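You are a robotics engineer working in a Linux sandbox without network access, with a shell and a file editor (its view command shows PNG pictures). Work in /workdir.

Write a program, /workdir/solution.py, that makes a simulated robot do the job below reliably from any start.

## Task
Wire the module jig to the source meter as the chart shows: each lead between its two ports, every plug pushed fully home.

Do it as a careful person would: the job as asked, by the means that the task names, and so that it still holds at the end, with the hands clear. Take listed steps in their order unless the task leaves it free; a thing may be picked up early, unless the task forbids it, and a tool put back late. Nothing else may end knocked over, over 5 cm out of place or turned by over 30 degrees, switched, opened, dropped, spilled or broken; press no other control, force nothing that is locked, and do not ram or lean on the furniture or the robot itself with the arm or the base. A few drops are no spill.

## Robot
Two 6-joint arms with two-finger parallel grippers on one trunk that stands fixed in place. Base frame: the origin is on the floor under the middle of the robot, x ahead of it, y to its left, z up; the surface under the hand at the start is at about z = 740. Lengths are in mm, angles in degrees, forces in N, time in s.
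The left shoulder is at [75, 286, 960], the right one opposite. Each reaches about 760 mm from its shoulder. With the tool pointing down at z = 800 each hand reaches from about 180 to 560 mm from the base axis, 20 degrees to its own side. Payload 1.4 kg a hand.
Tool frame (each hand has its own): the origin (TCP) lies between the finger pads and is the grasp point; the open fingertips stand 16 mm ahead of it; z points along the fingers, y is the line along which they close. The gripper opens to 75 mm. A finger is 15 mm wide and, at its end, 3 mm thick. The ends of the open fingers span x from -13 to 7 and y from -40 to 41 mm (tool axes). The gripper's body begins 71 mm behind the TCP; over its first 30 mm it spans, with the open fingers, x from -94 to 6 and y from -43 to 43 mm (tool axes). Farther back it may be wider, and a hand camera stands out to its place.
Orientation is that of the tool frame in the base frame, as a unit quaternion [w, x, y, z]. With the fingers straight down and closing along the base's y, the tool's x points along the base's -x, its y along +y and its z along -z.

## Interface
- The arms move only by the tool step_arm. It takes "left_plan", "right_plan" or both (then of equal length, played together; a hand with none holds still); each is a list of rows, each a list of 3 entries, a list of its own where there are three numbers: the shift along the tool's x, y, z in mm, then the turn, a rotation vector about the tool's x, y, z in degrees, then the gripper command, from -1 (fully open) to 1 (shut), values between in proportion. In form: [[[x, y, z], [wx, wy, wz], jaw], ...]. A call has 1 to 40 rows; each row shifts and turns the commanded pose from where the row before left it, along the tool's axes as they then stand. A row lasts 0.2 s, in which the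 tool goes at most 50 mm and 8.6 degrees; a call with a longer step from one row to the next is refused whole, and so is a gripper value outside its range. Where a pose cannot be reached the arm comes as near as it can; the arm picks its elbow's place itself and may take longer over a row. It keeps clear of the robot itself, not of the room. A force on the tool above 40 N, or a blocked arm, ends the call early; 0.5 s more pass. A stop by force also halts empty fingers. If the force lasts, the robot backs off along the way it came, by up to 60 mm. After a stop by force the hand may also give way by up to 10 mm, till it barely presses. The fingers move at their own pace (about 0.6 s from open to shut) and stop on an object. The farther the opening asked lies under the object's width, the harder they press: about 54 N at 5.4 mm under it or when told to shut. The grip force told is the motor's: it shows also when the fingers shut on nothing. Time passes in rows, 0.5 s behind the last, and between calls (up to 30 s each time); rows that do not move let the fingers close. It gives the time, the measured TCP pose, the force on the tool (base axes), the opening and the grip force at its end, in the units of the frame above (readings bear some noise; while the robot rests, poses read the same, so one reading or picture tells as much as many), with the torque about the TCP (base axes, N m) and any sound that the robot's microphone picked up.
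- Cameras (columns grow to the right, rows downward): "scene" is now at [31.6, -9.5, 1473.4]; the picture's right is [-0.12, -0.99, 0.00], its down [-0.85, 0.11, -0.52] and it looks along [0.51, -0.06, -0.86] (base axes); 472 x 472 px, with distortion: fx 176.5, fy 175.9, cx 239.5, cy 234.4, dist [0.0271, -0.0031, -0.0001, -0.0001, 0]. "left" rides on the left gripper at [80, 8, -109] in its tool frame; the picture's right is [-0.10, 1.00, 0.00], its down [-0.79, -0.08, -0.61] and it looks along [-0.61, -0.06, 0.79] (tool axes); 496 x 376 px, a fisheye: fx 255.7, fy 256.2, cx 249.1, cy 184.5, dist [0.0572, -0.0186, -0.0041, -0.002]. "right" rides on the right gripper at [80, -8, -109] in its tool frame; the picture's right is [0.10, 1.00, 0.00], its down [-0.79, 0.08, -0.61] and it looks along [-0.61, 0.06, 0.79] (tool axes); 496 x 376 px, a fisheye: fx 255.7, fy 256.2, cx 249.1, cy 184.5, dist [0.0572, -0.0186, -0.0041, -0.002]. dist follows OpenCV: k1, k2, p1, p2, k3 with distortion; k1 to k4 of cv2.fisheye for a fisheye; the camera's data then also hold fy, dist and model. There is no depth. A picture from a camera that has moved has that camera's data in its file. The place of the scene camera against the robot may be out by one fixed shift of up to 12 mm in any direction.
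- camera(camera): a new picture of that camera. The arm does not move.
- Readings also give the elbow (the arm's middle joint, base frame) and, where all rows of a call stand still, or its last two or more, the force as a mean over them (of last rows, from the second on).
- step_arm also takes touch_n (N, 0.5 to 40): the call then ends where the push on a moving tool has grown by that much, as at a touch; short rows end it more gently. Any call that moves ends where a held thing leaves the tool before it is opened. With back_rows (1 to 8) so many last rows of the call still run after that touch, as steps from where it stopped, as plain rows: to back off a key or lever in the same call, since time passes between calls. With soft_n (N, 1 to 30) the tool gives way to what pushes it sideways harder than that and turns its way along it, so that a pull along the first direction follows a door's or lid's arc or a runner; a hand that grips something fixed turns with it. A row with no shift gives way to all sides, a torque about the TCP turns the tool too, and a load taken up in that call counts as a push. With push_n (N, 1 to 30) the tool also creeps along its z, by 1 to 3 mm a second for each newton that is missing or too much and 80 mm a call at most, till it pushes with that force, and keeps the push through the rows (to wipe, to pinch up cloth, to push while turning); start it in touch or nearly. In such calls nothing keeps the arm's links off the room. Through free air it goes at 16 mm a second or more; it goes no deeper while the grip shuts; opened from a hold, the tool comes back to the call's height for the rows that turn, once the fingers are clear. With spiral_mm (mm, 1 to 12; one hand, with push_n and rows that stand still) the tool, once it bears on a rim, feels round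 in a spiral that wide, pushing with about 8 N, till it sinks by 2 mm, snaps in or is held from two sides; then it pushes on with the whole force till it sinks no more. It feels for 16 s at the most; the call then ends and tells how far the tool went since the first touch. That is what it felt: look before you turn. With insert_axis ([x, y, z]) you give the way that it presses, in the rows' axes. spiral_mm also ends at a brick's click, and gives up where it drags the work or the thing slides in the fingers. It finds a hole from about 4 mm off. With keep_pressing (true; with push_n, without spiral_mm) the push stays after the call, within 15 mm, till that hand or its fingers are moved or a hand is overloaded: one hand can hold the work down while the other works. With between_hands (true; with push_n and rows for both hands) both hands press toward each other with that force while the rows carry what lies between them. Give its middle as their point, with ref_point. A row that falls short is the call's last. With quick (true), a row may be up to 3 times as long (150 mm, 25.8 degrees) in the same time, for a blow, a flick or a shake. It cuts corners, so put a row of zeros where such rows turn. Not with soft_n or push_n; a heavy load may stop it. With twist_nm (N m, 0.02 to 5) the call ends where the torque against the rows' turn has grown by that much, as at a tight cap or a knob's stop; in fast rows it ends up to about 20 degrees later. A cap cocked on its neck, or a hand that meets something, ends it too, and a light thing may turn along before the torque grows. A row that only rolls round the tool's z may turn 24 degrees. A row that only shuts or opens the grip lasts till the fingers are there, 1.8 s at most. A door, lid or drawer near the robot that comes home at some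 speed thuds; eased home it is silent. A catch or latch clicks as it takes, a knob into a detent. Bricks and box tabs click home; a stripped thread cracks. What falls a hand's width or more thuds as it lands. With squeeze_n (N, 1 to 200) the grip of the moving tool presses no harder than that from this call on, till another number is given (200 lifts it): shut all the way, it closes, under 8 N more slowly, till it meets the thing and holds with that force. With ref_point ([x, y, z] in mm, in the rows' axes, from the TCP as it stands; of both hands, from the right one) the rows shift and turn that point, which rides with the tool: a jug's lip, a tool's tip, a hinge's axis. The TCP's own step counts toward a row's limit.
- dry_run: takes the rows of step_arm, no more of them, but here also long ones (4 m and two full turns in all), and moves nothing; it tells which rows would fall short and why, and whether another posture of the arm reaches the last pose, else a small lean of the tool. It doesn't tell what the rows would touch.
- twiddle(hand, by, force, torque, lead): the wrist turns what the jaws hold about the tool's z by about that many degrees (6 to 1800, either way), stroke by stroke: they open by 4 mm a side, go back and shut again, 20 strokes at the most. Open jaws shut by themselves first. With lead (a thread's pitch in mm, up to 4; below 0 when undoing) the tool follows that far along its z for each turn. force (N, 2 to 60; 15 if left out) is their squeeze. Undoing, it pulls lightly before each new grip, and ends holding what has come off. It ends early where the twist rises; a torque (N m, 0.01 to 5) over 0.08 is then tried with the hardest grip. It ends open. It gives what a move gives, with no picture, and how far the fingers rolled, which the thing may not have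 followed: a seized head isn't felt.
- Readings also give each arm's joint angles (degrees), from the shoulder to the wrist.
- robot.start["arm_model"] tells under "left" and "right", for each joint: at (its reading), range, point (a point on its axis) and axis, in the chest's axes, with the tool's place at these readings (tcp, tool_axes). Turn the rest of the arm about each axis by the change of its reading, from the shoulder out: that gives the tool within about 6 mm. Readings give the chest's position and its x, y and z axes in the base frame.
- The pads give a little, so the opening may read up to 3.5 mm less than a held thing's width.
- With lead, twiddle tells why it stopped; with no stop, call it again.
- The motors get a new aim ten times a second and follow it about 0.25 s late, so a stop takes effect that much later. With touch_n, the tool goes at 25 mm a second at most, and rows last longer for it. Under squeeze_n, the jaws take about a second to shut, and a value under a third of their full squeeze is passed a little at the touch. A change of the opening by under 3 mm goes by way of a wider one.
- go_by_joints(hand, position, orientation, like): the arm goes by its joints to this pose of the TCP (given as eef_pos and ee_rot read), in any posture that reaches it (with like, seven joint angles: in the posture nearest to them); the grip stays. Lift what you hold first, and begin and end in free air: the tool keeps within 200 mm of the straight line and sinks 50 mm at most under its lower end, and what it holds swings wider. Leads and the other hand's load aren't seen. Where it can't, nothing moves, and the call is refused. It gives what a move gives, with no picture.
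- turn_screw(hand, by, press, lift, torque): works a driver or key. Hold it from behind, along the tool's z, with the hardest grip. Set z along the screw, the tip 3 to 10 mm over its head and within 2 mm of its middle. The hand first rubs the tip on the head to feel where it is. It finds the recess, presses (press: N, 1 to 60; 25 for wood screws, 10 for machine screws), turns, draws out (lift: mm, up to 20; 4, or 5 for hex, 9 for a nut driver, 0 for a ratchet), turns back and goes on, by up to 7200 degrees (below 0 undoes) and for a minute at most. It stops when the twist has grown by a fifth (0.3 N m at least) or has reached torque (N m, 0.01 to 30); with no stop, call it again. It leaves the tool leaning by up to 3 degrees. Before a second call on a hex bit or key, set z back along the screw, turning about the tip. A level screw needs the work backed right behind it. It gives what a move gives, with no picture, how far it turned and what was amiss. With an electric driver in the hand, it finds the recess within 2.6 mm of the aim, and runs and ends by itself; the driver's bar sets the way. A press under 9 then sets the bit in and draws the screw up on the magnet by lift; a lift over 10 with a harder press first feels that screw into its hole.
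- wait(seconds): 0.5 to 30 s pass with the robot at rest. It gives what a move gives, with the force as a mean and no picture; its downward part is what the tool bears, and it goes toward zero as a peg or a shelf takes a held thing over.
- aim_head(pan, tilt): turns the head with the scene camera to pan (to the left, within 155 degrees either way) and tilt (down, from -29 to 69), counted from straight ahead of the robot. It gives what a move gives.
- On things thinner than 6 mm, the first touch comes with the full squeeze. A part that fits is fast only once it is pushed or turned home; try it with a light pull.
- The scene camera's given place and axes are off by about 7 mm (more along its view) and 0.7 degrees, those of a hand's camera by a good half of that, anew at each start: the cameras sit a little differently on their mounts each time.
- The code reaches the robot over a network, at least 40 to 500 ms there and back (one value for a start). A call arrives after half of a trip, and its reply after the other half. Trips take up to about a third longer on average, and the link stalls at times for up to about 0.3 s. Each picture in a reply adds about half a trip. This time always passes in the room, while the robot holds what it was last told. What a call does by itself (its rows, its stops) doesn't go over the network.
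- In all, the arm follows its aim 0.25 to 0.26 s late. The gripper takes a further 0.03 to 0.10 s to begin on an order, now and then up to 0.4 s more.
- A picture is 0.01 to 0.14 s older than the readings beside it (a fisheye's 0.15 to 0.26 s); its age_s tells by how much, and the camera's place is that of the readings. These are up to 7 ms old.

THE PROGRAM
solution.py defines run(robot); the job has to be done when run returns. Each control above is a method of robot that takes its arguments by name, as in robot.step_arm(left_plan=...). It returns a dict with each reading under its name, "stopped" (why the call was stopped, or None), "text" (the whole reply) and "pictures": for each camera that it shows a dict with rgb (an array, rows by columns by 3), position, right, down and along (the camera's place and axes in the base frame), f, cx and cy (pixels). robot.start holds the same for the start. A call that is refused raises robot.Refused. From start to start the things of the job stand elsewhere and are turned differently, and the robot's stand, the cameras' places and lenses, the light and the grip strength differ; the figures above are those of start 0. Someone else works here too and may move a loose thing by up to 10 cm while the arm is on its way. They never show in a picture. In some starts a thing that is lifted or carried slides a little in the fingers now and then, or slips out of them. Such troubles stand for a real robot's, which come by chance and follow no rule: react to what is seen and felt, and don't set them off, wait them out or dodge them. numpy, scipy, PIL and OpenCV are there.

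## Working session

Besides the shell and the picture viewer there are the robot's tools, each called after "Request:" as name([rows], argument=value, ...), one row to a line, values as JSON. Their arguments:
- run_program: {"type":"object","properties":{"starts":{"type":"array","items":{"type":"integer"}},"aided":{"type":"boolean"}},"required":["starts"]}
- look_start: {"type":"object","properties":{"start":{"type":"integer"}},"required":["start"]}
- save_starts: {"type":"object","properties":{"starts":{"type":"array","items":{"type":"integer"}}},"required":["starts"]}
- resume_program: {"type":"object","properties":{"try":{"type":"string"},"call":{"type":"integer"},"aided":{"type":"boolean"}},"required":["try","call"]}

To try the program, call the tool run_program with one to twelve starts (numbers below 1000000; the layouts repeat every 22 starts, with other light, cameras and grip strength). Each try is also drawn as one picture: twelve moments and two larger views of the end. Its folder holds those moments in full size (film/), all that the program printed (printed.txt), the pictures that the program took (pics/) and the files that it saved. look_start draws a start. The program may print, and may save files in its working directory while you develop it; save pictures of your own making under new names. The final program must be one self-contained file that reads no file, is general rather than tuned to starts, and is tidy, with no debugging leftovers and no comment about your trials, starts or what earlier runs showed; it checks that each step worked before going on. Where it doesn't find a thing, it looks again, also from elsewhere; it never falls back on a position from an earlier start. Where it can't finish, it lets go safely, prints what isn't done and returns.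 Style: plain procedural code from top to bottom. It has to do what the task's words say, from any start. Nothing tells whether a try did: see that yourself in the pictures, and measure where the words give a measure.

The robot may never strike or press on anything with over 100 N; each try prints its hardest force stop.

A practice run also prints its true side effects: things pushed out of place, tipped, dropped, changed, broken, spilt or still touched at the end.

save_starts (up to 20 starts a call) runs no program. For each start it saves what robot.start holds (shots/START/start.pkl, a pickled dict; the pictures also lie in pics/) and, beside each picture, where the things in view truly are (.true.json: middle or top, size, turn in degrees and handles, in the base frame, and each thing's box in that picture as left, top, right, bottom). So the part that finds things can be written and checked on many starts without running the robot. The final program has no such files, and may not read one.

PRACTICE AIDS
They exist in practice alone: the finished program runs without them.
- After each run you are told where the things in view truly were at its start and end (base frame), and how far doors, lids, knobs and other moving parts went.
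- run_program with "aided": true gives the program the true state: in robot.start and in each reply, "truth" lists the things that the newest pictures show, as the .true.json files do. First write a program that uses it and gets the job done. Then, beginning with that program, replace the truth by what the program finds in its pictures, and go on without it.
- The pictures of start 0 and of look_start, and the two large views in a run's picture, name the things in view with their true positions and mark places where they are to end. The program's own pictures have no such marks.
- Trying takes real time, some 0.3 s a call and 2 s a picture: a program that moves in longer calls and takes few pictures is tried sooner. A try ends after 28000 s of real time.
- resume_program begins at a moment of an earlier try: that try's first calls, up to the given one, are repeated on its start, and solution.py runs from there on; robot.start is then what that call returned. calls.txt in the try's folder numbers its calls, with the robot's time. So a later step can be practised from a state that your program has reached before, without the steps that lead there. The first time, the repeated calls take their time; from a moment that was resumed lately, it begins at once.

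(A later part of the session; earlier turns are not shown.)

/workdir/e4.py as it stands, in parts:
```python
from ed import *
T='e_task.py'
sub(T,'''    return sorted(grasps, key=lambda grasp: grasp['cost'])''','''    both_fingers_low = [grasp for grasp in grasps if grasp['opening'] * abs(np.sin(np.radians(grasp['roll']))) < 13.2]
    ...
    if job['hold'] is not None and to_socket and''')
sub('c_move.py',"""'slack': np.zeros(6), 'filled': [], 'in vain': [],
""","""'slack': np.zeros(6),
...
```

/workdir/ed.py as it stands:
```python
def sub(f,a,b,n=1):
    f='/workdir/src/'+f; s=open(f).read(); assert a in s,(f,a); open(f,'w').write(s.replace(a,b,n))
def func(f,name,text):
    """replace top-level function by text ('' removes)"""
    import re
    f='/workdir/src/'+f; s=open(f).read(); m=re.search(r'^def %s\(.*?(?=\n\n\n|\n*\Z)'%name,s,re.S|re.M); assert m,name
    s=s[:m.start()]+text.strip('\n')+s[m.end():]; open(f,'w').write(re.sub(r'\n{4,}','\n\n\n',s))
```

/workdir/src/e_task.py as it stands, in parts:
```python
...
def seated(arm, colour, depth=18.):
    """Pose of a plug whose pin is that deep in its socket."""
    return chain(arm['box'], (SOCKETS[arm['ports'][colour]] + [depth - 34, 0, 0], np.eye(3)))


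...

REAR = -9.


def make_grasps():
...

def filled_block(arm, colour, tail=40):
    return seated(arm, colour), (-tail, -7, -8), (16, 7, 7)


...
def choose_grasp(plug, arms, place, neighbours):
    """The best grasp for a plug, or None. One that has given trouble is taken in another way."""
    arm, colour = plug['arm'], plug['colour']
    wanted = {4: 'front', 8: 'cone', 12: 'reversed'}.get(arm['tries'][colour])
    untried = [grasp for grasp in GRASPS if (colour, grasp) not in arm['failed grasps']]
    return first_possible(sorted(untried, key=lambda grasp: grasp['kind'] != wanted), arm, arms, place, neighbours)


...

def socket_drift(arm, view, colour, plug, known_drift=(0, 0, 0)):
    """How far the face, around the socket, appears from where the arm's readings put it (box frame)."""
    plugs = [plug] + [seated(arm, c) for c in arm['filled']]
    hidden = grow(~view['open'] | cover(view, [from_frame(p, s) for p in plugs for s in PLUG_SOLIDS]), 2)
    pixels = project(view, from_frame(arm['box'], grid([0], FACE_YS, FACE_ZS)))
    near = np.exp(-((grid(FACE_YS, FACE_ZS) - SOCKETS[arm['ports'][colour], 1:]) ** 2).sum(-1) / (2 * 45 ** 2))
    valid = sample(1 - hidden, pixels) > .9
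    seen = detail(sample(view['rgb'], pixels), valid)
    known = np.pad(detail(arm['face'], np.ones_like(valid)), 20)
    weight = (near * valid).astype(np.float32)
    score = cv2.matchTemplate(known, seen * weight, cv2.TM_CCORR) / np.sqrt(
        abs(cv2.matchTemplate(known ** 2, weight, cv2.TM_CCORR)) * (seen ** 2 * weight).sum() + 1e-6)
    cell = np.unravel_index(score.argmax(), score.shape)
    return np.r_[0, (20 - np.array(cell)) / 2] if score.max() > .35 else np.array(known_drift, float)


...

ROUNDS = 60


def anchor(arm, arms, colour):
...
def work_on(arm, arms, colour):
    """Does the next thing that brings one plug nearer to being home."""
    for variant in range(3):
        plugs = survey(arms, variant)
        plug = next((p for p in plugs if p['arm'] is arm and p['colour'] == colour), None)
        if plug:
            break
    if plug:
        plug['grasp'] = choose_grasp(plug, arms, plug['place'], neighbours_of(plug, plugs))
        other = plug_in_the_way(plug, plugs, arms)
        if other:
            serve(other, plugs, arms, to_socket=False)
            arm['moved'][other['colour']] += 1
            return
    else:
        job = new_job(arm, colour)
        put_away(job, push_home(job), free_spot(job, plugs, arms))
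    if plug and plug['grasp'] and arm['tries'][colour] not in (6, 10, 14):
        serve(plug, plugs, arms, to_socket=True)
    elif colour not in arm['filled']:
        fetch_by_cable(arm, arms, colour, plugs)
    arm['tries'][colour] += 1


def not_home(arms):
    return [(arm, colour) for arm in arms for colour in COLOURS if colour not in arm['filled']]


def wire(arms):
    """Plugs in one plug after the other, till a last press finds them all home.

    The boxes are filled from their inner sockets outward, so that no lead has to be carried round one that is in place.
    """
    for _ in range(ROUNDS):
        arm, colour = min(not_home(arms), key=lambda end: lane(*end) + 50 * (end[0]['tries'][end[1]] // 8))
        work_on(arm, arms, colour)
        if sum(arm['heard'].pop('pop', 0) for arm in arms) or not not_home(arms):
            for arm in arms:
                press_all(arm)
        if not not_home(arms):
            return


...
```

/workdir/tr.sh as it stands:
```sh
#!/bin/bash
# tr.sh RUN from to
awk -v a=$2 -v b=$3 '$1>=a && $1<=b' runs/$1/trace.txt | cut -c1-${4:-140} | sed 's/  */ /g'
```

Request:
run_program(starts=[114,136,134,137,138,142,144,146,150,151,148,132])

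```text
start 114: the program ran to its end; ended at 851 s after 428 calls; force stops 0; side effects: none; picture: runs/023_start114/film.png
truly, at the start (base frame, mm): red lead middle [503.0, -31.0, 743.0]; red plug middle [497.0, 229.0, 747.0], turned -91.0 degrees; red plug middle [510.0, -291.0, 747.0], turned 92.0 degrees; yellow lead middle [331.0, -23.0, 743.0]; yellow plug middle [336.0, 237.0, 747.0], turned -92.0 degrees; yellow plug middle [325.0, -283.0, 747.0], turned 87.0 degrees; blue lead middle [452.0, -37.0, 743.0]; blue plug middle [459.0, 223.0, 747.0], turned -91.0 degrees; blue plug middle [445.0, -297.0, 747.0], turned 90.0 degrees; black lead middle [484.0, 71.0, 743.0]; black plug middle [468.0, 331.0, 747.0], turned -84.0 degrees; black plug middle [490.0, -189.0, 747.0], turned 84.0 degrees; green lead middle [374.0, 67.0, 743.0]; green plug middle [352.0, 326.0, 747.0], turned -86.0 degrees; green plug middle [394.0, -192.0, 747.0], turned 95.0 degrees
truly, at the end (base frame, mm): red lead middle [444.0, 42.0, 763.0]; red plug middle [525.0, 233.0, 796.0], turned 100.0 degrees; red plug middle [525.0, -147.0, 796.0], turned 74.0 degrees; yellow lead middle [410.0, 42.0, 767.0]; yellow plug middle [525.0, 193.0, 796.0], turned -128.0 degrees; yellow plug middle [525.0, -107.0, 796.0], turned 127.0 degrees; blue lead middle [443.0, -37.0, 763.0]; blue plug middle [525.0, 153.0, 796.0], turned 126.0 degrees; blue plug middle [525.0, -227.0, 796.0], turned -104.0 degrees; black lead middle [436.0, -77.0, 773.0]; black plug middle [525.0, 113.0, 796.0], turned 124.0 degrees; black plug middle [525.0, -267.0, 796.0], turned -78.0 degrees; green lead middle [405.0, -52.0, 762.0]; green plug middle [525.0, 73.0, 796.0], turned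 99.0 degrees; green plug middle [525.0, -187.0, 796.0], turned -130.0 degrees
Ryel+1@70 Lgre+1@97 Rbla~0@118 Rred+1@145 Lbla-0@163 Lbla+1@190 Lblu+1@217 Rgre+1@244 Lred~0@265 Lyel+1@292 Rblu+1@319 Lred+1@346 Rbla+1@373 t=850 cpu=52 OUT:

start 136: the program ran to its end; ended at 856 s after 436 calls; force stops 0; side effects: none; picture: runs/023_start136/film.png
truly, at the start (base frame, mm): red lead middle [503.0, -31.0, 743.0]; red plug middle [497.0, 229.0, 747.0], turned -91.0 degrees; red plug middle [510.0, -291.0, 747.0], turned 92.0 degrees; yellow lead middle [331.0, -23.0, 743.0]; yellow plug middle [336.0, 237.0, 747.0], turned -92.0 degrees; yellow plug middle [325.0, -283.0, 747.0], turned 87.0 degrees; blue lead middle [452.0, -37.0, 743.0]; blue plug middle [459.0, 223.0, 747.0], turned -91.0 degrees; blue plug middle [445.0, -297.0, 747.0], turned 90.0 degrees; black lead middle [484.0, 71.0, 743.0]; black plug middle [468.0, 331.0, 747.0], turned -84.0 degrees; black plug middle [490.0, -189.0, 747.0], turned 84.0 degrees; green lead middle [374.0, 67.0, 743.0]; green plug middle [352.0, 326.0, 747.0], turned -86.0 degrees; green plug middle [394.0, -192.0, 747.0], turned 95.0 degrees
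truly, at the end (base frame, mm): red lead middle [444.0, 42.0, 763.0]; red plug middle [525.0, 233.0, 796.0], turned 166.0 degrees; red plug middle [525.0, -147.0, 796.0], turned 162.0 degrees; yellow lead middle [410.0, 42.0, 768.0]; yellow plug middle [525.0, 193.0, 796.0], turned 166.0 degrees; yellow plug middle [525.0, -107.0, 796.0], turned 82.0 degrees; blue lead middle [444.0, -37.0, 763.0]; blue plug middle [525.0, 153.0, 796.0], turned 157.0 degrees; blue plug middle [525.0, -227.0, 796.0], turned -120.0 degrees; black lead middle [442.0, -69.0, 774.0]; black plug middle [525.0, 113.0, 796.0], turned 144.0 degrees; black plug middle [525.0, -267.0, 796.0], turned -90.0 degrees; green lead middle [404.0, -52.0, 762.0]; green plug middle [525.0, 73.0, 796.0], turned -138.0 degrees; green plug middle [525.0, -187.0, 796.0], turned -114.0 degrees
Ryel+1@70 Lgre+2@110 Lbla+2@144 Rbla~0@163 Rred+1@190 Lblu+1@219 Rgre+1@246 Lred~0@267 Lyel+1@294 Rblu+1@323 Lred+1@354 Rbla+1@381 t=856 cpu=48 OUT:

start 134: the program ran to its end; ended at 996 s after 429 calls; force stops 0; side effects: none; picture: runs/023_start134/film.png
truly, at the start (base frame, mm): red lead middle [485.0, 42.0, 743.0]; red plug middle [485.0, 302.0, 747.0], turned -79.0 degrees; red plug middle [482.0, -218.0, 747.0], turned 88.0 degrees; yellow lead middle [322.0, 22.0, 743.0]; yellow plug middle [319.0, 282.0, 747.0], turned -90.0 degrees; yellow plug middle [325.0, -238.0, 747.0], turned 88.0 degrees; blue lead middle [473.0, -39.0, 743.0]; blue plug middle [476.0, 221.0, 747.0], turned -89.0 degrees; blue plug middle [471.0, -299.0, 747.0], turned 90.0 degrees; black lead middle [379.0, -108.0, 743.0]; black plug middle [378.0, 152.0, 747.0], turned -91.0 degrees; black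 plug middle [381.0, -368.0, 747.0], turned 89.0 degrees; green lead middle [393.0, 88.0, 743.0]; green plug middle [393.0, 348.0, 747.0], turned -91.0 degrees; green plug middle [392.0, -172.0, 747.0], turned 90.0 degrees
truly, at the end (base frame, mm): red lead middle [445.0, 43.0, 762.0]; red plug middle [525.0, 233.0, 796.0], turned -98.0 degrees; red plug middle [525.0, -147.0, 796.0], turned -110.0 degrees; yellow lead middle [410.0, 41.0, 766.0]; yellow plug middle [525.0, 193.0, 796.0], turned -92.0 degrees; yellow plug middle [525.0, -107.0, 796.0], turned 95.0 degrees; blue lead middle [444.0, -36.0, 762.0]; blue plug middle [525.0, 153.0, 796.0], turned 105.0 degrees; blue plug middle [525.0, -227.0, 796.0], turned -95.0 degrees; black lead middle [436.0, -76.0, 775.0]; black plug middle [525.0, 113.0, 796.0], turned 88.0 degrees; black plug middle [525.0, -267.0, 796.0], turned -99.0 degrees; green lead middle [414.0, -34.0, 761.0]; green plug middle [525.0, 73.0, 796.0], turned -99.0 degrees; green plug middle [525.0, -187.0, 796.0], turned -91.0 degrees
Ryel+2@83 Lgre+1@112 Rred-0@131 Rred+3@172 Lbla+1@203 Rgre+2@237 Lblu+1@267 Lyel+1@293 Rblu+1@320 Lred+1@347 Rbla+1@374 t=995 cpu=43 OUT:

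start 137: the program ran to its end; ended at 1000 s after 439 calls; force stops 0; side effects: none; picture: runs/023_start137/film.png
truly, at the start (base frame, mm): red lead middle [417.0, -99.0, 743.0]; red plug middle [422.0, 161.0, 747.0], turned -95.0 degrees; red plug middle [412.0, -359.0, 747.0], turned 89.0 degrees; yellow lead middle [345.0, 41.0, 743.0]; yellow plug middle [346.0, 301.0, 747.0], turned -91.0 degrees; yellow plug middle [342.0, -219.0, 747.0], turned 89.0 degrees; blue lead middle [465.0, 85.0, 743.0]; blue plug middle [432.0, 343.0, 747.0], turned -81.0 degrees; blue plug middle [498.0, -173.0, 747.0], turned 99.0 degrees; black lead middle [354.0, -57.0, 743.0]; black plug middle [356.0, 203.0, 747.0], turned -91.0 degrees; black plug middle [348.0, -316.0, 747.0], turned 85.0 degrees; green lead middle [396.0, 9.0, 743.0]; green plug middle [388.0, 268.0, 747.0], turned -90.0 degrees; green plug middle [403.0, -251.0, 747.0], turned 92.0 degrees
truly, at the end (base frame, mm): red lead middle [441.0, 42.0, 765.0]; red plug middle [525.0, 233.0, 796.0], turned -124.0 degrees; red plug middle [525.0, -147.0, 796.0], turned -101.0 degrees; yellow lead middle [411.0, 40.0, 764.0]; yellow plug middle [525.0, 193.0, 796.0], turned -101.0 degrees; yellow plug middle [525.0, -107.0, 796.0], turned 105.0 degrees; blue lead middle [443.0, -38.0, 762.0]; blue plug middle [525.0, 153.0, 796.0], turned -97.0 degrees; blue plug middle [525.0, -227.0, 796.0], turned -131.0 degrees; black lead middle [434.0, -75.0, 773.0]; black plug middle [525.0, 113.0, 796.0], turned -93.0 degrees; black plug middle [525.0, -267.0, 796.0], turned -94.0 degrees; green lead middle [416.0, -81.0, 765.0]; green plug middle [525.0, 73.0, 796.0], turned -100.0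 degrees; green plug middle [525.0, -187.0, 796.0], turned -97.0 degrees
Lgre+1@70 Ryel+1@97 Lred~0@116 Lbla-0@133 Lbla+1@168 Rblu~0@186 Rred+1@213 Lblu+2@247 Rgre+1@274 Rblu+1@301 Lyel+1@328 Rbla+1@355 Lred+1@384 t=999 cpu=47 OUT:

start 138: the program ran to its end; ended at 925 s after 451 calls; force stops 0; side effects: none; picture: runs/023_start138/film.png
truly, at the start (base frame, mm): red lead middle [432.0, -148.0, 743.0]; red plug middle [449.0, 111.0, 747.0], turned -95.0 degrees; red plug middle [415.0, -408.0, 747.0], turned 84.0 degrees; yellow lead middle [278.0, -78.0, 743.0]; yellow plug middle [283.0, 182.0, 747.0], turned -92.0 degrees; yellow plug middle [271.0, -338.0, 747.0], turned 86.0 degrees; blue lead middle [374.0, 31.0, 744.0]; blue plug middle [353.0, 285.0, 747.0], turned -23.0 degrees; blue plug middle [440.0, -217.0, 749.0], turned 8.0 degrees; black lead middle [329.0, -157.0, 743.0]; black plug middle [329.0, 103.0, 747.0], turned -91.0 degrees; black plug middle [330.0, -417.0, 747.0], turned 90.0 degrees; green lead middle [394.0, -56.0, 743.0]; green plug middle [427.0, 200.0, 747.0], turned -47.0 degrees; green plug middle [352.0, -312.0, 747.0], turned 54.0 degrees
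truly, at the end (base frame, mm): red lead middle [394.0, -8.0, 764.0]; red plug middle [475.0, 183.0, 796.0], turned 100.0 degrees; red plug middle [475.0, -197.0, 796.0], turned 140.0 degrees; yellow lead middle [362.0, -8.0, 764.0]; yellow plug middle [475.0, 143.0, 796.0], turned 103.0 degrees; yellow plug middle [475.0, -157.0, 796.0], turned 111.0 degrees; blue lead middle [389.0, -88.0, 765.0]; blue plug middle [475.0, 103.0, 796.0], turned 90.0 degrees; blue plug middle [475.0, -277.0, 796.0], turned -142.0 degrees; black lead middle [385.0, -126.0, 777.0]; black plug middle [475.0, 63.0, 796.0], turned -98.0 degrees; black plug middle [475.0, -317.0, 796.0], turned -102.0 degrees; green lead middle [373.0, -110.0, 761.0]; green plug middle [475.0, 23.0, 796.0], turned 150.0 degrees; green plug middle [475.0, -237.0, 796.0], turned 158.0 degrees
Lgre+1@72 Ryel+1@105 Lbla+1@134 Rblu~0@153 Rred+1@184 Lred~0@203 Lred~0@224 Lblu+1@253 Rgre+1@282 Lyel+1@311 Rblu+1@338 Rbla+1@367 Lred+1@396 t=924 cpu=53 OUT:

start 142: the program ran to its end; ended at 844 s after 444 calls; force stops 0; side effects: none; picture: runs/023_start142/film.png
truly, at the start (base frame, mm): red lead middle [393.0, -169.0, 743.0]; red plug middle [365.0, 89.0, 747.0], turned -78.0 degrees; red plug middle [436.0, -425.0, 747.0], turned 118.0 degrees; yellow lead middle [289.0, 4.0, 743.0]; yellow plug middle [291.0, 264.0, 747.0], turned -91.0 degrees; yellow plug middle [286.0, -256.0, 747.0], turned 87.0 degrees; blue lead middle [441.0, 20.0, 743.0]; blue plug middle [460.0, 279.0, 747.0], turned -164.0 degrees; blue plug middle [378.0, -227.0, 749.0], turned 154.0 degrees; black lead middle [353.0, -141.0, 743.0]; black plug middle [326.0, 117.0, 747.0], turned -85.0 degrees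; black plug middle [380.0, -400.0, 747.0], turned 95.0 degrees; green lead middle [407.0, -67.0, 743.0]; green plug middle [373.0, 190.0, 747.0], turned -80.0 degrees; green plug middle [437.0, -325.0, 747.0], turned 99.0 degrees
truly, at the end (base frame, mm): red lead middle [395.0, -14.0, 764.0]; red plug middle [475.0, 183.0, 796.0], turned 90.0 degrees; red plug middle [475.0, -197.0, 796.0], turned -128.0 degrees; yellow lead middle [362.0, -8.0, 764.0]; yellow plug middle [475.0, 143.0, 796.0], turned -62.0 degrees; yellow plug middle [475.0, -157.0, 796.0], turned 134.0 degrees; blue lead middle [390.0, -88.0, 768.0]; blue plug middle [475.0, 103.0, 796.0], turned -143.0 degrees; blue plug middle [475.0, -277.0, 796.0], turned -94.0 degrees; black lead middle [389.0, -127.0, 766.0]; black plug middle [475.0, 63.0, 796.0], turned -113.0 degrees; black plug middle [475.0, -317.0, 796.0], turned -89.0 degrees; green lead middle [375.0, -90.0, 762.0]; green plug middle [475.0, 23.0, 796.0], turned -90.0 degrees; green plug middle [475.0, -237.0, 796.0], turned -103.0 degrees
Lgre+2@81 Ryel+1@112 Rblu~0@133 Rred+1@160 Lred~0@181 Lbla+1@210 Rgre+1@241 Lblu+1@268 Rblu+1@295 Lyel+2@335 Rbla+1@362 Lred+1@389 t=843 cpu=50 OUT:

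start 144: the program ran to its end; ended at 888 s after 463 calls; force stops 0; side effects: none; picture: runs/023_start144/film.png
truly, at the start (base frame, mm): red lead middle [500.0, -86.0, 743.0]; red plug middle [476.0, 173.0, 747.0], turned -89.0 degrees; red plug middle [523.0, -345.0, 747.0], turned 95.0 degrees; yellow lead middle [333.0, 167.0, 743.0]; yellow plug middle [326.0, 427.0, 747.0], turned -90.0 degrees; yellow plug middle [339.0, -93.0, 747.0], turned 89.0 degrees; blue lead middle [439.0, 55.0, 743.0]; blue plug middle [455.0, 310.0, 747.0], turned -76.0 degrees; blue plug middle [444.0, -200.0, 747.0], turned 130.0 degrees; black lead middle [352.0, 34.0, 743.0]; black plug middle [355.0, 294.0, 747.0], turned -92.0 degrees; black plug middle [349.0, -225.0, 747.0], turned 89.0 degrees; green lead middle [447.0, 89.0, 743.0]; green plug middle [407.0, 346.0, 747.0], turned -80.0 degrees; green plug middle [487.0, -168.0, 747.0], turned 101.0 degrees
truly, at the end (base frame, mm): red lead middle [440.0, 93.0, 766.0]; red plug middle [525.0, 283.0, 796.0], turned 101.0 degrees; red plug middle [525.0, -97.0, 796.0], turned 91.0 degrees; yellow lead middle [411.0, 93.0, 764.0]; yellow plug middle [525.0, 243.0, 796.0], turned 144.0 degrees; yellow plug middle [525.0, -57.0, 796.0], turned 87.0 degrees; blue lead middle [441.0, 14.0, 768.0]; blue plug middle [525.0, 203.0, 796.0], turned 131.0 degrees; blue plug middle [525.0, -177.0, 796.0], turned -67.0 degrees; black lead middle [437.0, -24.0, 770.0]; black plug middle [525.0, 163.0, 796.0], turned -178.0 degrees; black plug middle [525.0, -217.0, 796.0], turned -89.0 degrees; green lead middle [422.0, -2.0, 765.0]; green plug middle [525.0, 123.0, 796.0], turned -100.0 degrees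; green plug middle [525.0, -137.0, 796.0], turned -89.0 degrees
Lgre+1@70 Ryel+1@99 Lred~0@118 Lbla+1@145 Rred-0@164 Rgre~0@185 Rred+3@232 Rgre+1@263 Lblu+1@290 Rblu+1@319 Lyel+1@348 Rbla+1@377 Lred+1@408 t=888 cpu=52 OUT:

start 146: the program ran to its end; ended at 915 s after 432 calls; force stops 0; side effects: none; picture: runs/023_start146/film.png
truly, at the start (base frame, mm): red lead middle [438.0, -150.0, 743.0]; red plug middle [428.0, 109.0, 747.0], turned -92.0 degrees; red plug middle [447.0, -410.0, 747.0], turned 92.0 degrees; yellow lead middle [337.0, -97.0, 743.0]; yellow plug middle [334.0, 163.0, 747.0], turned -90.0 degrees; yellow plug middle [339.0, -357.0, 747.0], turned 88.0 degrees; blue lead middle [493.0, 29.0, 743.0]; blue plug middle [525.0, 287.0, 747.0], turned -95.0 degrees; blue plug middle [463.0, -230.0, 747.0], turned 84.0 degrees; black lead middle [368.0, -92.0, 743.0]; black plug middle [368.0, 168.0, 747.0], turned -93.0 degrees; black plug middle [368.0, -352.0, 747.0], turned 89.0 degrees; green lead middle [506.0, -87.0, 743.0]; green plug middle [498.0, 173.0, 747.0], turned 97.0 degrees; green plug middle [511.0, -347.0, 747.0], turned 95.0 degrees
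truly, at the end (base frame, mm): red lead middle [445.0, -14.0, 764.0]; red plug middle [525.0, 183.0, 796.0], turned 90.0 degrees; red plug middle [525.0, -197.0, 796.0], turned -102.0 degrees; yellow lead middle [411.0, -8.0, 764.0]; yellow plug middle [525.0, 143.0, 796.0], turned -94.0 degrees; yellow plug middle [525.0, -157.0, 796.0], turned 86.0 degrees; blue lead middle [439.0, -88.0, 767.0]; blue plug middle [525.0, 103.0, 796.0], turned -113.0 degrees; blue plug middle [525.0, -277.0, 796.0], turned -86.0 degrees; black lead middle [437.0, -126.0, 773.0]; black plug middle [525.0, 63.0, 796.0], turned 103.0 degrees; black plug middle [525.0, -317.0, 796.0], turned -105.0 degrees; green lead middle [426.0, -92.0, 761.0]; green plug middle [525.0, 23.0, 796.0], turned -97.0 degrees; green plug middle [525.0, -237.0, 796.0], turned 67.0 degrees
Ryel+1@72 Lgre+1@99 Rblu~0@118 Rred+2@160 Lred~0@181 Lbla+1@208 Rgre+1@239 Lblu+1@265 Lyel+1@292 Rblu+1@319 Lred+1@350 Rbla+1@377 t=914 cpu=53 OUT:

start 150: the program ran to its end; ended at 1065 s after 478 calls; force stops 0; side effects: none; picture: runs/023_start150/film.png
truly, at the start (base frame, mm): red lead middle [456.0, -147.0, 743.0]; red plug middle [432.0, 112.0, 747.0], turned -89.0 degrees; red plug middle [480.0, -406.0, 747.0], turned 95.0 degrees; yellow lead middle [298.0, 40.0, 743.0]; yellow plug middle [306.0, 300.0, 747.0], turned -92.0 degrees; yellow plug middle [289.0, -220.0, 747.0], turned 88.0 degrees; blue lead middle [411.0, 59.0, 743.0]; blue plug middle [413.0, 319.0, 747.0], turned -89.0 degrees; blue plug middle [409.0, -201.0, 747.0], turned 91.0 degrees; black lead middle [303.0, -108.0, 743.0]; black plug middle [315.0, 151.0, 747.0], turned -95.0 degrees; black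 plug middle [289.0, -368.0, 747.0], turned 82.0 degrees; green lead middle [356.0, -43.0, 743.0]; green plug middle [354.0, 217.0, 747.0], turned -91.0 degrees; green plug middle [357.0, -303.0, 747.0], turned 90.0 degrees
truly, at the end (base frame, mm): red lead middle [392.0, -9.0, 766.0]; red plug middle [475.0, 183.0, 796.0], turned -95.0 degrees; red plug middle [475.0, -197.0, 796.0], turned 155.0 degrees; yellow lead middle [360.0, -8.0, 766.0]; yellow plug middle [475.0, 143.0, 796.0], turned 91.0 degrees; yellow plug middle [475.0, -157.0, 796.0], turned 102.0 degrees; blue lead middle [394.0, -87.0, 762.0]; blue plug middle [475.0, 103.0, 796.0], turned 102.0 degrees; blue plug middle [475.0, -277.0, 796.0], turned -167.0 degrees; black lead middle [385.0, -127.0, 776.0]; black plug middle [475.0, 63.0, 796.0], turned 101.0 degrees; black plug middle [475.0, -317.0, 796.0], turned -130.0 degrees; green lead middle [355.0, -104.0, 761.0]; green plug middle [475.0, 23.0, 796.0], turned -125.0 degrees; green plug middle [475.0, -237.0, 796.0], turned -124.0 degrees
Lgre+1@70 Rblu~0@89 Ryel+1@116 Lbla-5@187 Lbla+1@214 Rred+1@241 Lred~0@259 Lblu+1@286 Rgre+1@313 Lyel+1@340 Rblu+1@367 Rbla+1@396 Lred+1@423 t=1064 cpu=48 OUT:

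start 151: the program ran to its end; ended at 977 s after 457 calls; force stops 0; side effects: none; picture: runs/023_start151/film.png
truly, at the start (base frame, mm): red lead middle [470.0, -118.0, 743.0]; red plug middle [425.0, 137.0, 747.0], turned 101.0 degrees; red plug middle [525.0, -372.0, 747.0], turned 116.0 degrees; yellow lead middle [451.0, 105.0, 744.0]; yellow plug middle [406.0, 361.0, 747.0], turned -75.0 degrees; yellow plug middle [520.0, -145.0, 747.0], turned -69.0 degrees; blue lead middle [440.0, -18.0, 743.0]; blue plug middle [437.0, 241.0, 747.0], turned 88.0 degrees; blue plug middle [448.0, -278.0, 747.0], turned 62.0 degrees; black lead middle [464.0, -143.0, 743.0]; black plug middle [475.0, 116.0, 747.0], turned -48.0 degrees; black plug middle [458.0, -403.0, 747.0], turned 45.0 degrees; green lead middle [498.0, -20.0, 743.0]; green plug middle [501.0, 240.0, 747.0], turned -91.0 degrees; green plug middle [494.0, -280.0, 747.0], turned -98.0 degrees
truly, at the end (base frame, mm): red lead middle [439.0, 39.0, 765.0]; red plug middle [525.0, 232.0, 796.0], turned -89.0 degrees; red plug middle [525.0, -147.0, 796.0], turned -77.0 degrees; yellow lead middle [425.0, 56.0, 762.0]; yellow plug middle [525.0, 193.0, 796.0], turned -80.0 degrees; yellow plug middle [525.0, -107.0, 796.0], turned -132.0 degrees; blue lead middle [438.0, -36.0, 765.0]; blue plug middle [525.0, 153.0, 796.0], turned 118.0 degrees; blue plug middle [525.0, -227.0, 796.0], turned -97.0 degrees; black lead middle [441.0, -76.0, 766.0]; black plug middle [525.0, 113.0, 796.0], turned -138.0 degrees; black plug middle [525.0, -267.0, 796.0], turned -90.0 degrees; green lead middle [424.0, -51.0, 764.0]; green plug middle [525.0, 73.0, 796.0], turned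 -87.0 degrees; green plug middle [525.0, -187.0, 796.0], turned -91.0 degrees
Ryel+1@71 Lbla~0@90 Lgre+1@117 Lred~0@138 Lbla+1@167 Rred-0@186 Rred+2@230 Lblu+1@257 Rgre+1@284 Lyel+1@313 Rblu+1@342 Lred+1@375 Rbla+1@402 t=976 cpu=43 OUT:

start 148: the program ran to its end; ended at 851 s after 402 calls; force stops 0; side effects: none; picture: runs/023_start148/film.png
truly, at the start (base frame, mm): red lead middle [497.0, -65.0, 743.0]; red plug middle [511.0, 194.0, 747.0], turned -95.0 degrees; red plug middle [482.0, -325.0, 747.0], turned 85.0 degrees; yellow lead middle [443.0, 54.0, 743.0]; yellow plug middle [398.0, 303.0, 747.0], turned -86.0 degrees; yellow plug middle [507.0, -187.0, 747.0], turned -54.0 degrees; blue lead middle [458.0, -68.0, 744.0]; blue plug middle [468.0, 191.0, 747.0], turned -100.0 degrees; blue plug middle [448.0, -328.0, 747.0], turned 104.0 degrees; black lead middle [321.0, -109.0, 743.0]; black plug middle [320.0, 151.0, 747.0], turned -91.0 degrees; black plug middle [322.0, -369.0, 747.0], turned 89.0 degrees; green lead middle [402.0, -72.0, 743.0]; green plug middle [435.0, 184.0, 747.0], turned 79.0 degrees; green plug middle [387.0, -332.0, 747.0], turned 90.0 degrees
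truly, at the end (base frame, mm): red lead middle [442.0, -5.0, 764.0]; red plug middle [525.0, 183.0, 796.0], turned 101.0 degrees; red plug middle [525.0, -197.0, 796.0], turned -114.0 degrees; yellow lead middle [412.0, -3.0, 762.0]; yellow plug middle [525.0, 143.0, 796.0], turned 109.0 degrees; yellow plug middle [525.0, -157.0, 796.0], turned 170.0 degrees; blue lead middle [436.0, -87.0, 773.0]; blue plug middle [525.0, 103.0, 796.0], turned -95.0 degrees; blue plug middle [525.0, -277.0, 796.0], turned -96.0 degrees; black lead middle [434.0, -126.0, 777.0]; black plug middle [525.0, 63.0, 796.0], turned 110.0 degrees; black plug middle [525.0, -317.0, 796.0], turned -160.0 degrees; green lead middle [404.0, -105.0, 762.0]; green plug middle [525.0, 23.0, 796.0], turned -104.0 degrees; green plug middle [525.0, -237.0, 796.0], turned -118.0 degrees
Lgre+1@70 Ryel+1@106 Rred+1@135 Lbla+1@164 Lblu+1@191 Rgre+1@218 Lred~0@239 Lyel+1@266 Rblu+1@293 Lred+1@320 Rbla+1@347 t=850 cpu=47 OUT:

start 132: the program ran to its end; ended at 1016 s after 483 calls; force stops 0; side effects: none; picture: runs/023_start132/film.png
truly, at the start (base frame, mm): red lead middle [473.0, -157.0, 743.0]; red plug middle [498.0, 102.0, 747.0], turned -99.0 degrees; red plug middle [447.0, -416.0, 747.0], turned 83.0 degrees; yellow lead middle [356.0, 18.0, 743.0]; yellow plug middle [359.0, 273.0, 747.0], turned -89.0 degrees; yellow plug middle [332.0, -235.0, 747.0], turned 120.0 degrees; blue lead middle [471.0, -37.0, 743.0]; blue plug middle [504.0, 221.0, 747.0], turned -118.0 degrees; blue plug middle [441.0, -295.0, 747.0], turned 83.0 degrees; black lead middle [342.0, -78.0, 743.0]; black plug middle [324.0, 175.0, 747.0], turned -108.0 degrees; black plug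 middle [353.0, -328.0, 747.0], turned 44.0 degrees; green lead middle [507.0, 55.0, 743.0]; green plug middle [518.0, 315.0, 747.0], turned -84.0 degrees; green plug middle [496.0, -205.0, 747.0], turned 88.0 degrees
truly, at the end (base frame, mm): red lead middle [443.0, -9.0, 763.0]; red plug middle [525.0, 182.0, 796.0], turned -98.0 degrees; red plug middle [525.0, -197.0, 796.0], turned 107.0 degrees; yellow lead middle [411.0, -9.0, 764.0]; yellow plug middle [525.0, 143.0, 796.0], turned -95.0 degrees; yellow plug middle [525.0, -157.0, 796.0], turned -129.0 degrees; blue lead middle [444.0, -87.0, 763.0]; blue plug middle [525.0, 103.0, 796.0], turned -139.0 degrees; blue plug middle [525.0, -277.0, 796.0], turned -136.0 degrees; black lead middle [434.0, -128.0, 778.0]; black plug middle [525.0, 63.0, 796.0], turned 98.0 degrees; black plug middle [525.0, -317.0, 796.0], turned -82.0 degrees; green lead middle [439.0, -103.0, 762.0]; green plug middle [525.0, 23.0, 796.0], turned -87.0 degrees; green plug middle [525.0, -237.0, 796.0], turned 68.0 degrees
Lgre+1@70 Rgre~0@91 Ryel+1@122 Lred~0@143 Lbla+2@180 Rred+1@207 Rblu~0@226 Rgre-0@243 Rgre-0@264 Rgre+1@293 Lblu+1@320 Rblu+1@347 Lyel+1@374 Lred+1@401 Rbla+1@428 t=1015 cpu=58 OUT:
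```

```bash
cd /workdir; cp -r src src_v6; grep '!!' runs/023_*/trace.txt | grep -v "None \['heard: snap'\]" | cut -c1-130; for a in "114 153 161" "134 120 129" "137 124 131" "144 153 162" "151 175 184" "132 234 262"; do set -- $a; echo "== $1"; ./tr.sh 023_start$1 $2 $3 120 | grep "hover_over ->\|grip\|hold \|fit 1.*tipz 7[45]"; done; ./tr.sh 023_start150 130 186 110 | grep -v "fit\|grip"
```

```text
runs/023_start138/trace.txt:216  !! stopped in row 4 (left hand): the held thing left the tool; the commanded pose is now the meas
runs/023_start148/trace.txt:98  !! stopped in row 10 (right hand): the arm was blocked; the commanded pose is now the measured one
runs/023_start148/trace.txt:231  !! stopped in row 4 (left hand): the held thing left the tool; the commanded pose is now the meas
== 114
153 hover_over -> ([434.0 193.5 747.0 442.3] {0 32 10 4.50 cone -24 17 140.33} #153)
157 fit 1 [433.7 190.2 749.0 442.7] 0.88 tipz 743.23
158 grip 15.20 15.60 0.20
159 grip 4.50 7.20 46.90
== 134
120 hover_over -> ([484.9 -214.1 747.1 269.4] {0 26 0 7 rear -9.00 26.00 7.80} #120)
124 fit 1 [485.0 -212.7 747.6 270.3] 0.44 tipz 740.24
125 grip 15.20 16.10 3.40
126 grip 7 13.60 38.90
128 hold [18.8 -0.5 4.4 26.1] 0.39 None
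== 137
124 hover_over -> ([356.8 202.4 746.8 449.7] {-10 32 0 7 rear -9.00 28.50 10.00} #124)
126 fit 1 [356.7 202.2 746.7 450.1] 0.93 tipz 757.92
126 fit 1 [356.9 202.6 746.5 449.8] 0.93 tipz 757.92
129 grip 15.20 15.50 3.70
130 grip 7 7.90 5.00
== 144
155 hover_over -> ([501.4 -143.5 747.1 270.7] {10 26 10 4.50 cone -24 17 162.13} #153)
159 fit 1 [503.1 -146.6 747.6 271.1] 0.30 tipz 745.44
160 grip 15.20 15.10 0.00
161 grip 4.50 4.20 0.70
== 151
175 hover_over -> ([536.0 -199.6 747.1 278.9] {10 32 10 7 rear -9.00 28.50 24.33} #175)
179 fit 1 [535.4 -199.1 746.7 279.2] 0.75 tipz 742.99
180 grip 15.20 16.50 4.20
181 grip 7 13.20 46.70
183 hold [18.8 0.1 -4.8 24.2] 0.50 None
== 132
234 hover_over -> ([377.1 -332.8 747.1 278.4] {0 26 -10 7 rear -9.00 26.00 18.13} #234)
238 fit 1 [376.2 -327.8 750.5 278.6] 0.84 tipz 750.14
239 grip 15.20 15.80 0.10
240 grip 7 7.60 0.00
242 grip 18.60 18.40 0.10
251 hover_over -> ([370.2 -337.4 747.1 272.3] {30 26 0 7 rear 2 33.50 37.80} #251)
253 fit 1 [369.6 -336.2 747.0 271.8] 0.75 tipz 758.59
253 fit 1 [370.1 -336.8 746.5 271.8] 0.76 tipz 758.59
255 fit 1 [369.2 -335.6 746.5 272.1] 0.50 tipz 744.66
256 grip 15.20 15.50 0.10
257 fit 1 [370.8 -341.9 746.5 297.9] 0.91 tipz 743.49
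259 grip 7 13.30 45.10
261 hold [-1.3 0.3 -0.0 26.2] 0.92 None
134 hold [7.4 -0.7 2.5 23.0] 0.84 None
134 pick_up -> [7.4 -0.7 2.5 23.0]
134 plug_in {L black [0.0 0.0 0.0] [7.4 -0.7 2.5 23.0]} t=295
136 pin [-25.0 1.0 1.0] hold [7.3 -0.9 2.5 22.9] drift [-1.0 -0.5] None
136 probe [0.0 0.0 0.0] ()
138 pin [-6.6 -0.1 0.7] hold [7.3 -0.9 2.5 22.9] drift [-1.0 0.0] None
140 pin [2.0 -0.2 1.6] hold [7.3 -1.0 2.5 23.0] drift [-1.0 0.0] None
142 pin [1.7 0.4 -0.5] hold [7.3 -0.9 2.5 23.0] drift [-1.0 -0.5] None
143 push 3 [10.0 -3.5 5.2] [-6.7 2.4 1.8]
144 push 8 [11.8 -3.5 5.4] [-13.5 1.7 1.3]
145 push 18 [9.4 -3.6 3.1] [-2.9 -1.0 0.9]
146 push -6 [-3.8 3.5 -11.2] [-1.4 0.3 -1.7]
147 probe [0.0 0.0 1.5] ([0.0 0.4 -0.5])
149 pin [-5.9 -0.7 1.9] hold [7.4 -1.0 2.6 23.0] drift [-1.0 0.0] None
151 pin [2.1 -0.3 1.2] hold [7.2 -0.9 2.5 23.0] drift [-0.5 0.5] None
152 push 3 [9.6 -4.2 5.8] [-7.2 3.7 0.6]
153 push 8 [11.7 -4.2 6.1] [-12.6 2.4 0.5]
154 push 18 [9.4 -4.0 4.0] [-1.5 0.4 1.0]
155 push -6 [-7.5 3.9 -12.4] [-1.6 0.8 -1.2]
156 probe [0.0 -0.5 -2.5] ([0.0 -0.3 1.2])
158 pin [-5.9 -0.1 -1.5] hold [7.1 -0.9 2.5 23.0] drift [-1.0 0.0] None
160 pin [2.0 -0.7 -2.4] hold [7.0 -0.9 2.5 23.0] drift [-0.5 0.5] None
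161 push 3 [9.9 -4.4 2.0] [-6.6 2.1 1.3]
162 push 8 [11.5 -4.5 2.2] [-13.3 3.1 0.3]
163 push 18 [9.3 -3.9 0.4] [-3.1 0.7 1.4]
164 push -6 [-9.3 6.1 -18.0] [-1.6 0.0 -1.9]
165 probe [0.0 0.5 3.0] ([0.0 -0.7 -2.4])
167 pin [-6.0 1.6 3.3] hold [7.0 -0.9 2.5 23.0] drift [-1.0 0.0] None
169 pin [1.3 0.6 2.9] hold [6.9 -0.9 2.5 23.0] drift [-0.5 0.0] None
170 push 3 [9.8 -3.4 7.0] [-7.1 1.5 0.2]
171 push 8 [11.6 -3.3 7.2] [-13.6 2.8 1.2]
172 push 18 [9.2 -3.1 4.9] [-3.3 1.7 0.8]
173 push -6 [-8.1 5.1 -11.9] [-1.6 0.5 -1.8]
174 probe [0.0 -1.5 -0.5] ([0.0 0.6 2.9])
176 pin [-6.1 -0.8 -0.8] hold [6.9 -0.9 2.5 23.1] drift [-1.0 0.0] None
178 pin [2.4 -1.1 -0.4] hold [6.9 -0.9 2.5 23.1] drift [-0.5 0.0] None
179 push 3 [9.7 -4.5 3.7] [-7.7 2.9 1.7]
180 push 8 [11.5 -4.6 4.0] [-12.9 3.4 1.8]
181 push 18 [9.2 -4.5 2.2] [-2.6 0.8 0.5]
182 push -6 [-9.0 4.3 -16.0] [-0.6 -0.3 -1.7]
183 plug_in -> missed
183 lay_down L [6.9 -0.9 2.5 23.1] [367.0 111.6 746.8 80.0] t=395
185 lay_down -> None
```

```bash
cd /workdir && for d in runs/02[123]_*; do echo "$(basename $d | sed 's/_start/:/') cam $(grep ' cam ' $d/trace.txt | awk '{printf $1" "}') cal $(grep -c ' cal ' $d/trace.txt) $(grep ' digits' $d/trace.txt | sed 's/.*digits//; s/\.[0-9]//g' | tr '\n' ' ')"; done; grep -h "read_chart\|read_meter" runs/02[123]_*/trace.txt | cut -d' ' -f2- | sort | uniq -c
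```

```text
021:18 cam 6 26  cal 4  ([1 0 3 4 2] [92 87 91 90 92]) 
021:23 cam 6 26  cal 3  ([1 0 3 4 2] [92 87 92 90 93]) 
021:24 cam 6 26  cal 4  ([1 0 3 4 2] [92 86 91 93 94]) 
021:25 cam 6 26  cal 4  ([1 0 3 4 2] [89 85 88 85 89]) 
021:27 cam 6 26  cal 4  ([1 0 3 4 2] [90 88 93 90 92]) 
021:28 cam 6 26  cal 4  ([1 0 3 4 2] [93 91 95 92 95])  ([1 0 3 4 2] [93 90 95 93 96]) 
021:32 cam 6 26  cal 3  ([1 0 3 4 2] [94 88 95 92 96]) 
021:34 cam 6 26  cal 4  ([1 0 3 2 2] [93 85 93 21 93]) 
021:36 cam 6 26  cal 4  ([1 0 3 4 2] [89 85 88 85 87]) 
021:41 cam 6 26  cal 3  ([1 0 3 4 2] [94 89 95 94 96]) 
022:110 cam 6 26  cal 4  ([1 0 3 4 2] [92 84 91 88 90]) 
022:111 cam 6 26  cal 4  ([1 0 3 4 2] [94 90 94 92 95]) 
022:113 cam 6 26  cal 4  ([1 0 3 4 2] [91 87 91 88 91]) 
022:114 cam 6 26  cal 4  ([1 0 3 4 2] [92 87 92 90 94]) 
022:117 cam 6 26  cal 4  ([1 0 3 4 2] [93 87 94 90 94]) 
022:118 cam 6 26  cal 4  ([1 0 3 4 2] [90 86 91 87 90])  ([1 0 3 4 2] [90 86 91 89 91]) 
022:119 cam 6 26  cal 4  ([1 0 3 4 2] [94 90 95 93 95]) 
022:121 cam 6 26  cal 4  ([1 0 3 4 2] [91 88 92 88 91]) 
022:123 cam 6 26  cal 4  ([1 0 3 4 2] [91 88 93 93 95]) 
022:125 cam 6 26  cal 3  ([1 0 3 2 2] [82 77 84 22 87])  ([1 0 3 4 2] [90 87 87 87 54]) 
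022:126 cam 6 26  cal 4  ([1 0 3 4 2] [95 89 93 93 94]) 
022:127 cam 6 26  cal 3  ([1 0 3 4 2] [94 89 92 94 93]) 
023:114 cam 6 26  cal 4  ([1 0 3 4 2] [92 88 92 92 95]) 
023:132 cam 6 26  cal 4  ([1 0 3 4 2] [91 85 88 87 91]) 
023:134 cam 6 26  cal 4  ([1 0 3 4 2] [92 88 91 90 93]) 
023:136 cam 6 26  cal 4  ([1 0 3 4 2] [90 86 92 91 94]) 
023:137 cam 6 26  cal 4  ([1 0 3 4 2] [92 87 92 88 91]) 
023:138 cam 6 26  cal 4  ([1 0 3 4 2] [94 89 95 93 96]) 
023:142 cam 6 26  cal 4  ([1 0 3 4 2] [95 90 95 93 96]) 
023:144 cam 6 26  cal 3  ([1 0 3 1 2] [93 89 94 20 95]) 
023:146 cam 6 26  cal 3  ([1 0 3 4 2] [94 89 93 91 94]) 
023:148 cam 6 26  cal 3  ([1 0 3 4 2] [96 91 94 93 95]) 
023:150 cam 6 26  cal 4  ([1 0 3 4 2] [94 92 95 94 96]) 
023:151 cam 6 26  cal 4  ([1 0 3 4 2] [92 86 90 90 93]) 
     34 read_chart -> {1 0 3 4 2}
     34 read_meter -> {0 1 2 3 4}
```

```bash
cd /workdir && python - <<'E'
from ed import *
func('e_task.py','filled_block','''
def filled_block(arm, colour):
    return seated(arm, colour), (-40, -7, -8), (16, 7, 7)
''')
sub('e_task.py','known_drift=(0, 0, 0)','known_drift')
sub('e_task.py','else np.array(known_drift, float)','else known_drift')
sub('e_task.py',"'tries'","'attempts'",99)
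sub('c_move.py',"'tries'","'attempts'",99)
sub('e_task.py',"REAR = -9.\n","REAR = -9.\nKIND_AT_ATTEMPT = {4: 'front', 8: 'cone', 12: 'reversed'}\n")
sub('e_task.py',"{4: 'front', 8: 'cone', 12: 'reversed'}.get","KIND_AT_ATTEMPT.get")
sub('e_task.py',"ROUNDS = 60\n","ROUNDS = 60\nBY_CABLE_AT_ATTEMPT = (6, 10, 14)\n")
sub('e_task.py',"not in (6, 10, 14)","not in BY_CABLE_AT_ATTEMPT")
sub('e_task.py',"    for _ in range(ROUNDS):\n","    for rounds_left in reversed(range(ROUNDS)):\n")
sub('e_task.py',"""        if sum(arm['heard'].pop('pop', 0) for arm in arms) or not not_home(arms):
""","""        pulled_out = sum(arm['heard'].pop('pop', 0) for arm in arms)
        if pulled_out or not loose_ends(arms) or not rounds_left:
""")
sub('e_task.py',"not_home(","loose_ends(",99)
E
python build.py final && python - <<'E'
import ast,re,collections
s=open('/workdir/solution.py').read(); t=ast.parse(s)
names=collections.Counter(n.id for n in ast.walk(t) if isinstance(n,ast.Name) and isinstance(n.ctx,ast.Load))
for n in t.body:
    if isinstance(n,ast.FunctionDef):
        if not names[n.name]: print('unused fn',n.name)
        loads={x.id for x in ast.walk(n) if isinstance(x,ast.Name) and isinstance(x.ctx,ast.Load)}
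        for x in ast.walk(n):
            if isinstance(x,ast.arg) and x.arg not in loads: print('unused arg',n.name,x.arg)
            if isinstance(x,ast.Name) and isinstance(x.ctx,ast.Store) and x.id not in loads and x.id!='_': print('unused var',n.name,x.id)
    if isinstance(n,ast.Assign):
        for x in ast.walk(n.targets[0]):
            if isinstance(x,ast.Name) and not names[x.id]: print('unused const',x.id)
    if isinstance(n,(ast.Import,ast.ImportFrom)):
        for a in n.names:
            if not names[a.asname or a.name]: print('unused import',a.name)
print(len(s.split('\n')),'lines; longest',max(map(len,s.split('\n'))), 'over 120:',sum(len(l)>120 for l in s.split('\n')))
print([l for l in s.split('\n') if re.search(r'print\(|open\(|truth|pickle|import',l)])
for i,l in enumerate(s.split('\n')):
    if len(l)>120: print(i+1,len(l),l.strip()[:70])
E
```

```text
unused fn run
1454 lines; longest 130 over 120: 18
['import collections', 'import functools', 'import itertools', 'import re', 'import cv2', 'import numpy as np', 'from scipy.optimize import least_squares, lsq_linear', 'from scipy.spatial.transform import Rotation', "        print('Not done: the boxes or the chart could not be made out, so no lead was plugged in.')", '        print(f"Not done: the {colour} lead is not home in the {\'meter\' if arm[\'hand\'] == \'left\' else \'jig\'}.")']
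328 121 """Where the colour falls off or the picture changes most near the plu
338 121 values, logs, visible = sample(view[colour], probes), sample(view['log
377 130 """Near 1 where the colour goes on behind a plug, as its cable does, a
496 126 arm.update(reply=reply, command=command, joints=joints, slack=np.clip(
500 121 """Sets the commanded pose to the measured one. Rows count from it, an
503 125 answer = arm['robot'].go_by_joints(hand=hand, position=reply[hand + '_
584 121 view = posed(arm, {'rgb': np.asarray(picture['rgb']), 'joints': arm['j
622 121 for yaw, pitch, z in ((-10, 70, 1040), (0, 70, 1060), (-20, 68, 1060),
747 122 for x, y, z, yaw, pitch in ((30, -10, 175, 2, 59), (10, -30, 140, 5, 6
855 126 for score, place in find_plugs(view, colour, x + np.array(BENCH_X), so
857 122 if (score > .45 and support > .4 and bare_around(view, lying(place)) >
985 121 return edge_support(view, colour, plug) + .5 * match(view, colour, plu
1114 121 """Lifts the held cable till its plug swings free and lays it on the o
1268 121 """Presses a plug once more, since a tug on its lead can draw it out a
1305 121 local = grid(np.arange(-215, -55, 5), side * (lane(arm, colour) + np.a
1307 123 cost = abs(apart(spots.T, end) - 440) + .5 * abs(local[..., 0].ravel()
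1310 122 end = next((p['place'][:3] for p in plugs if p is not plug and p['colo
1320 123 """A plug that has to be laid elsewhere first, or None: it crowds this
```

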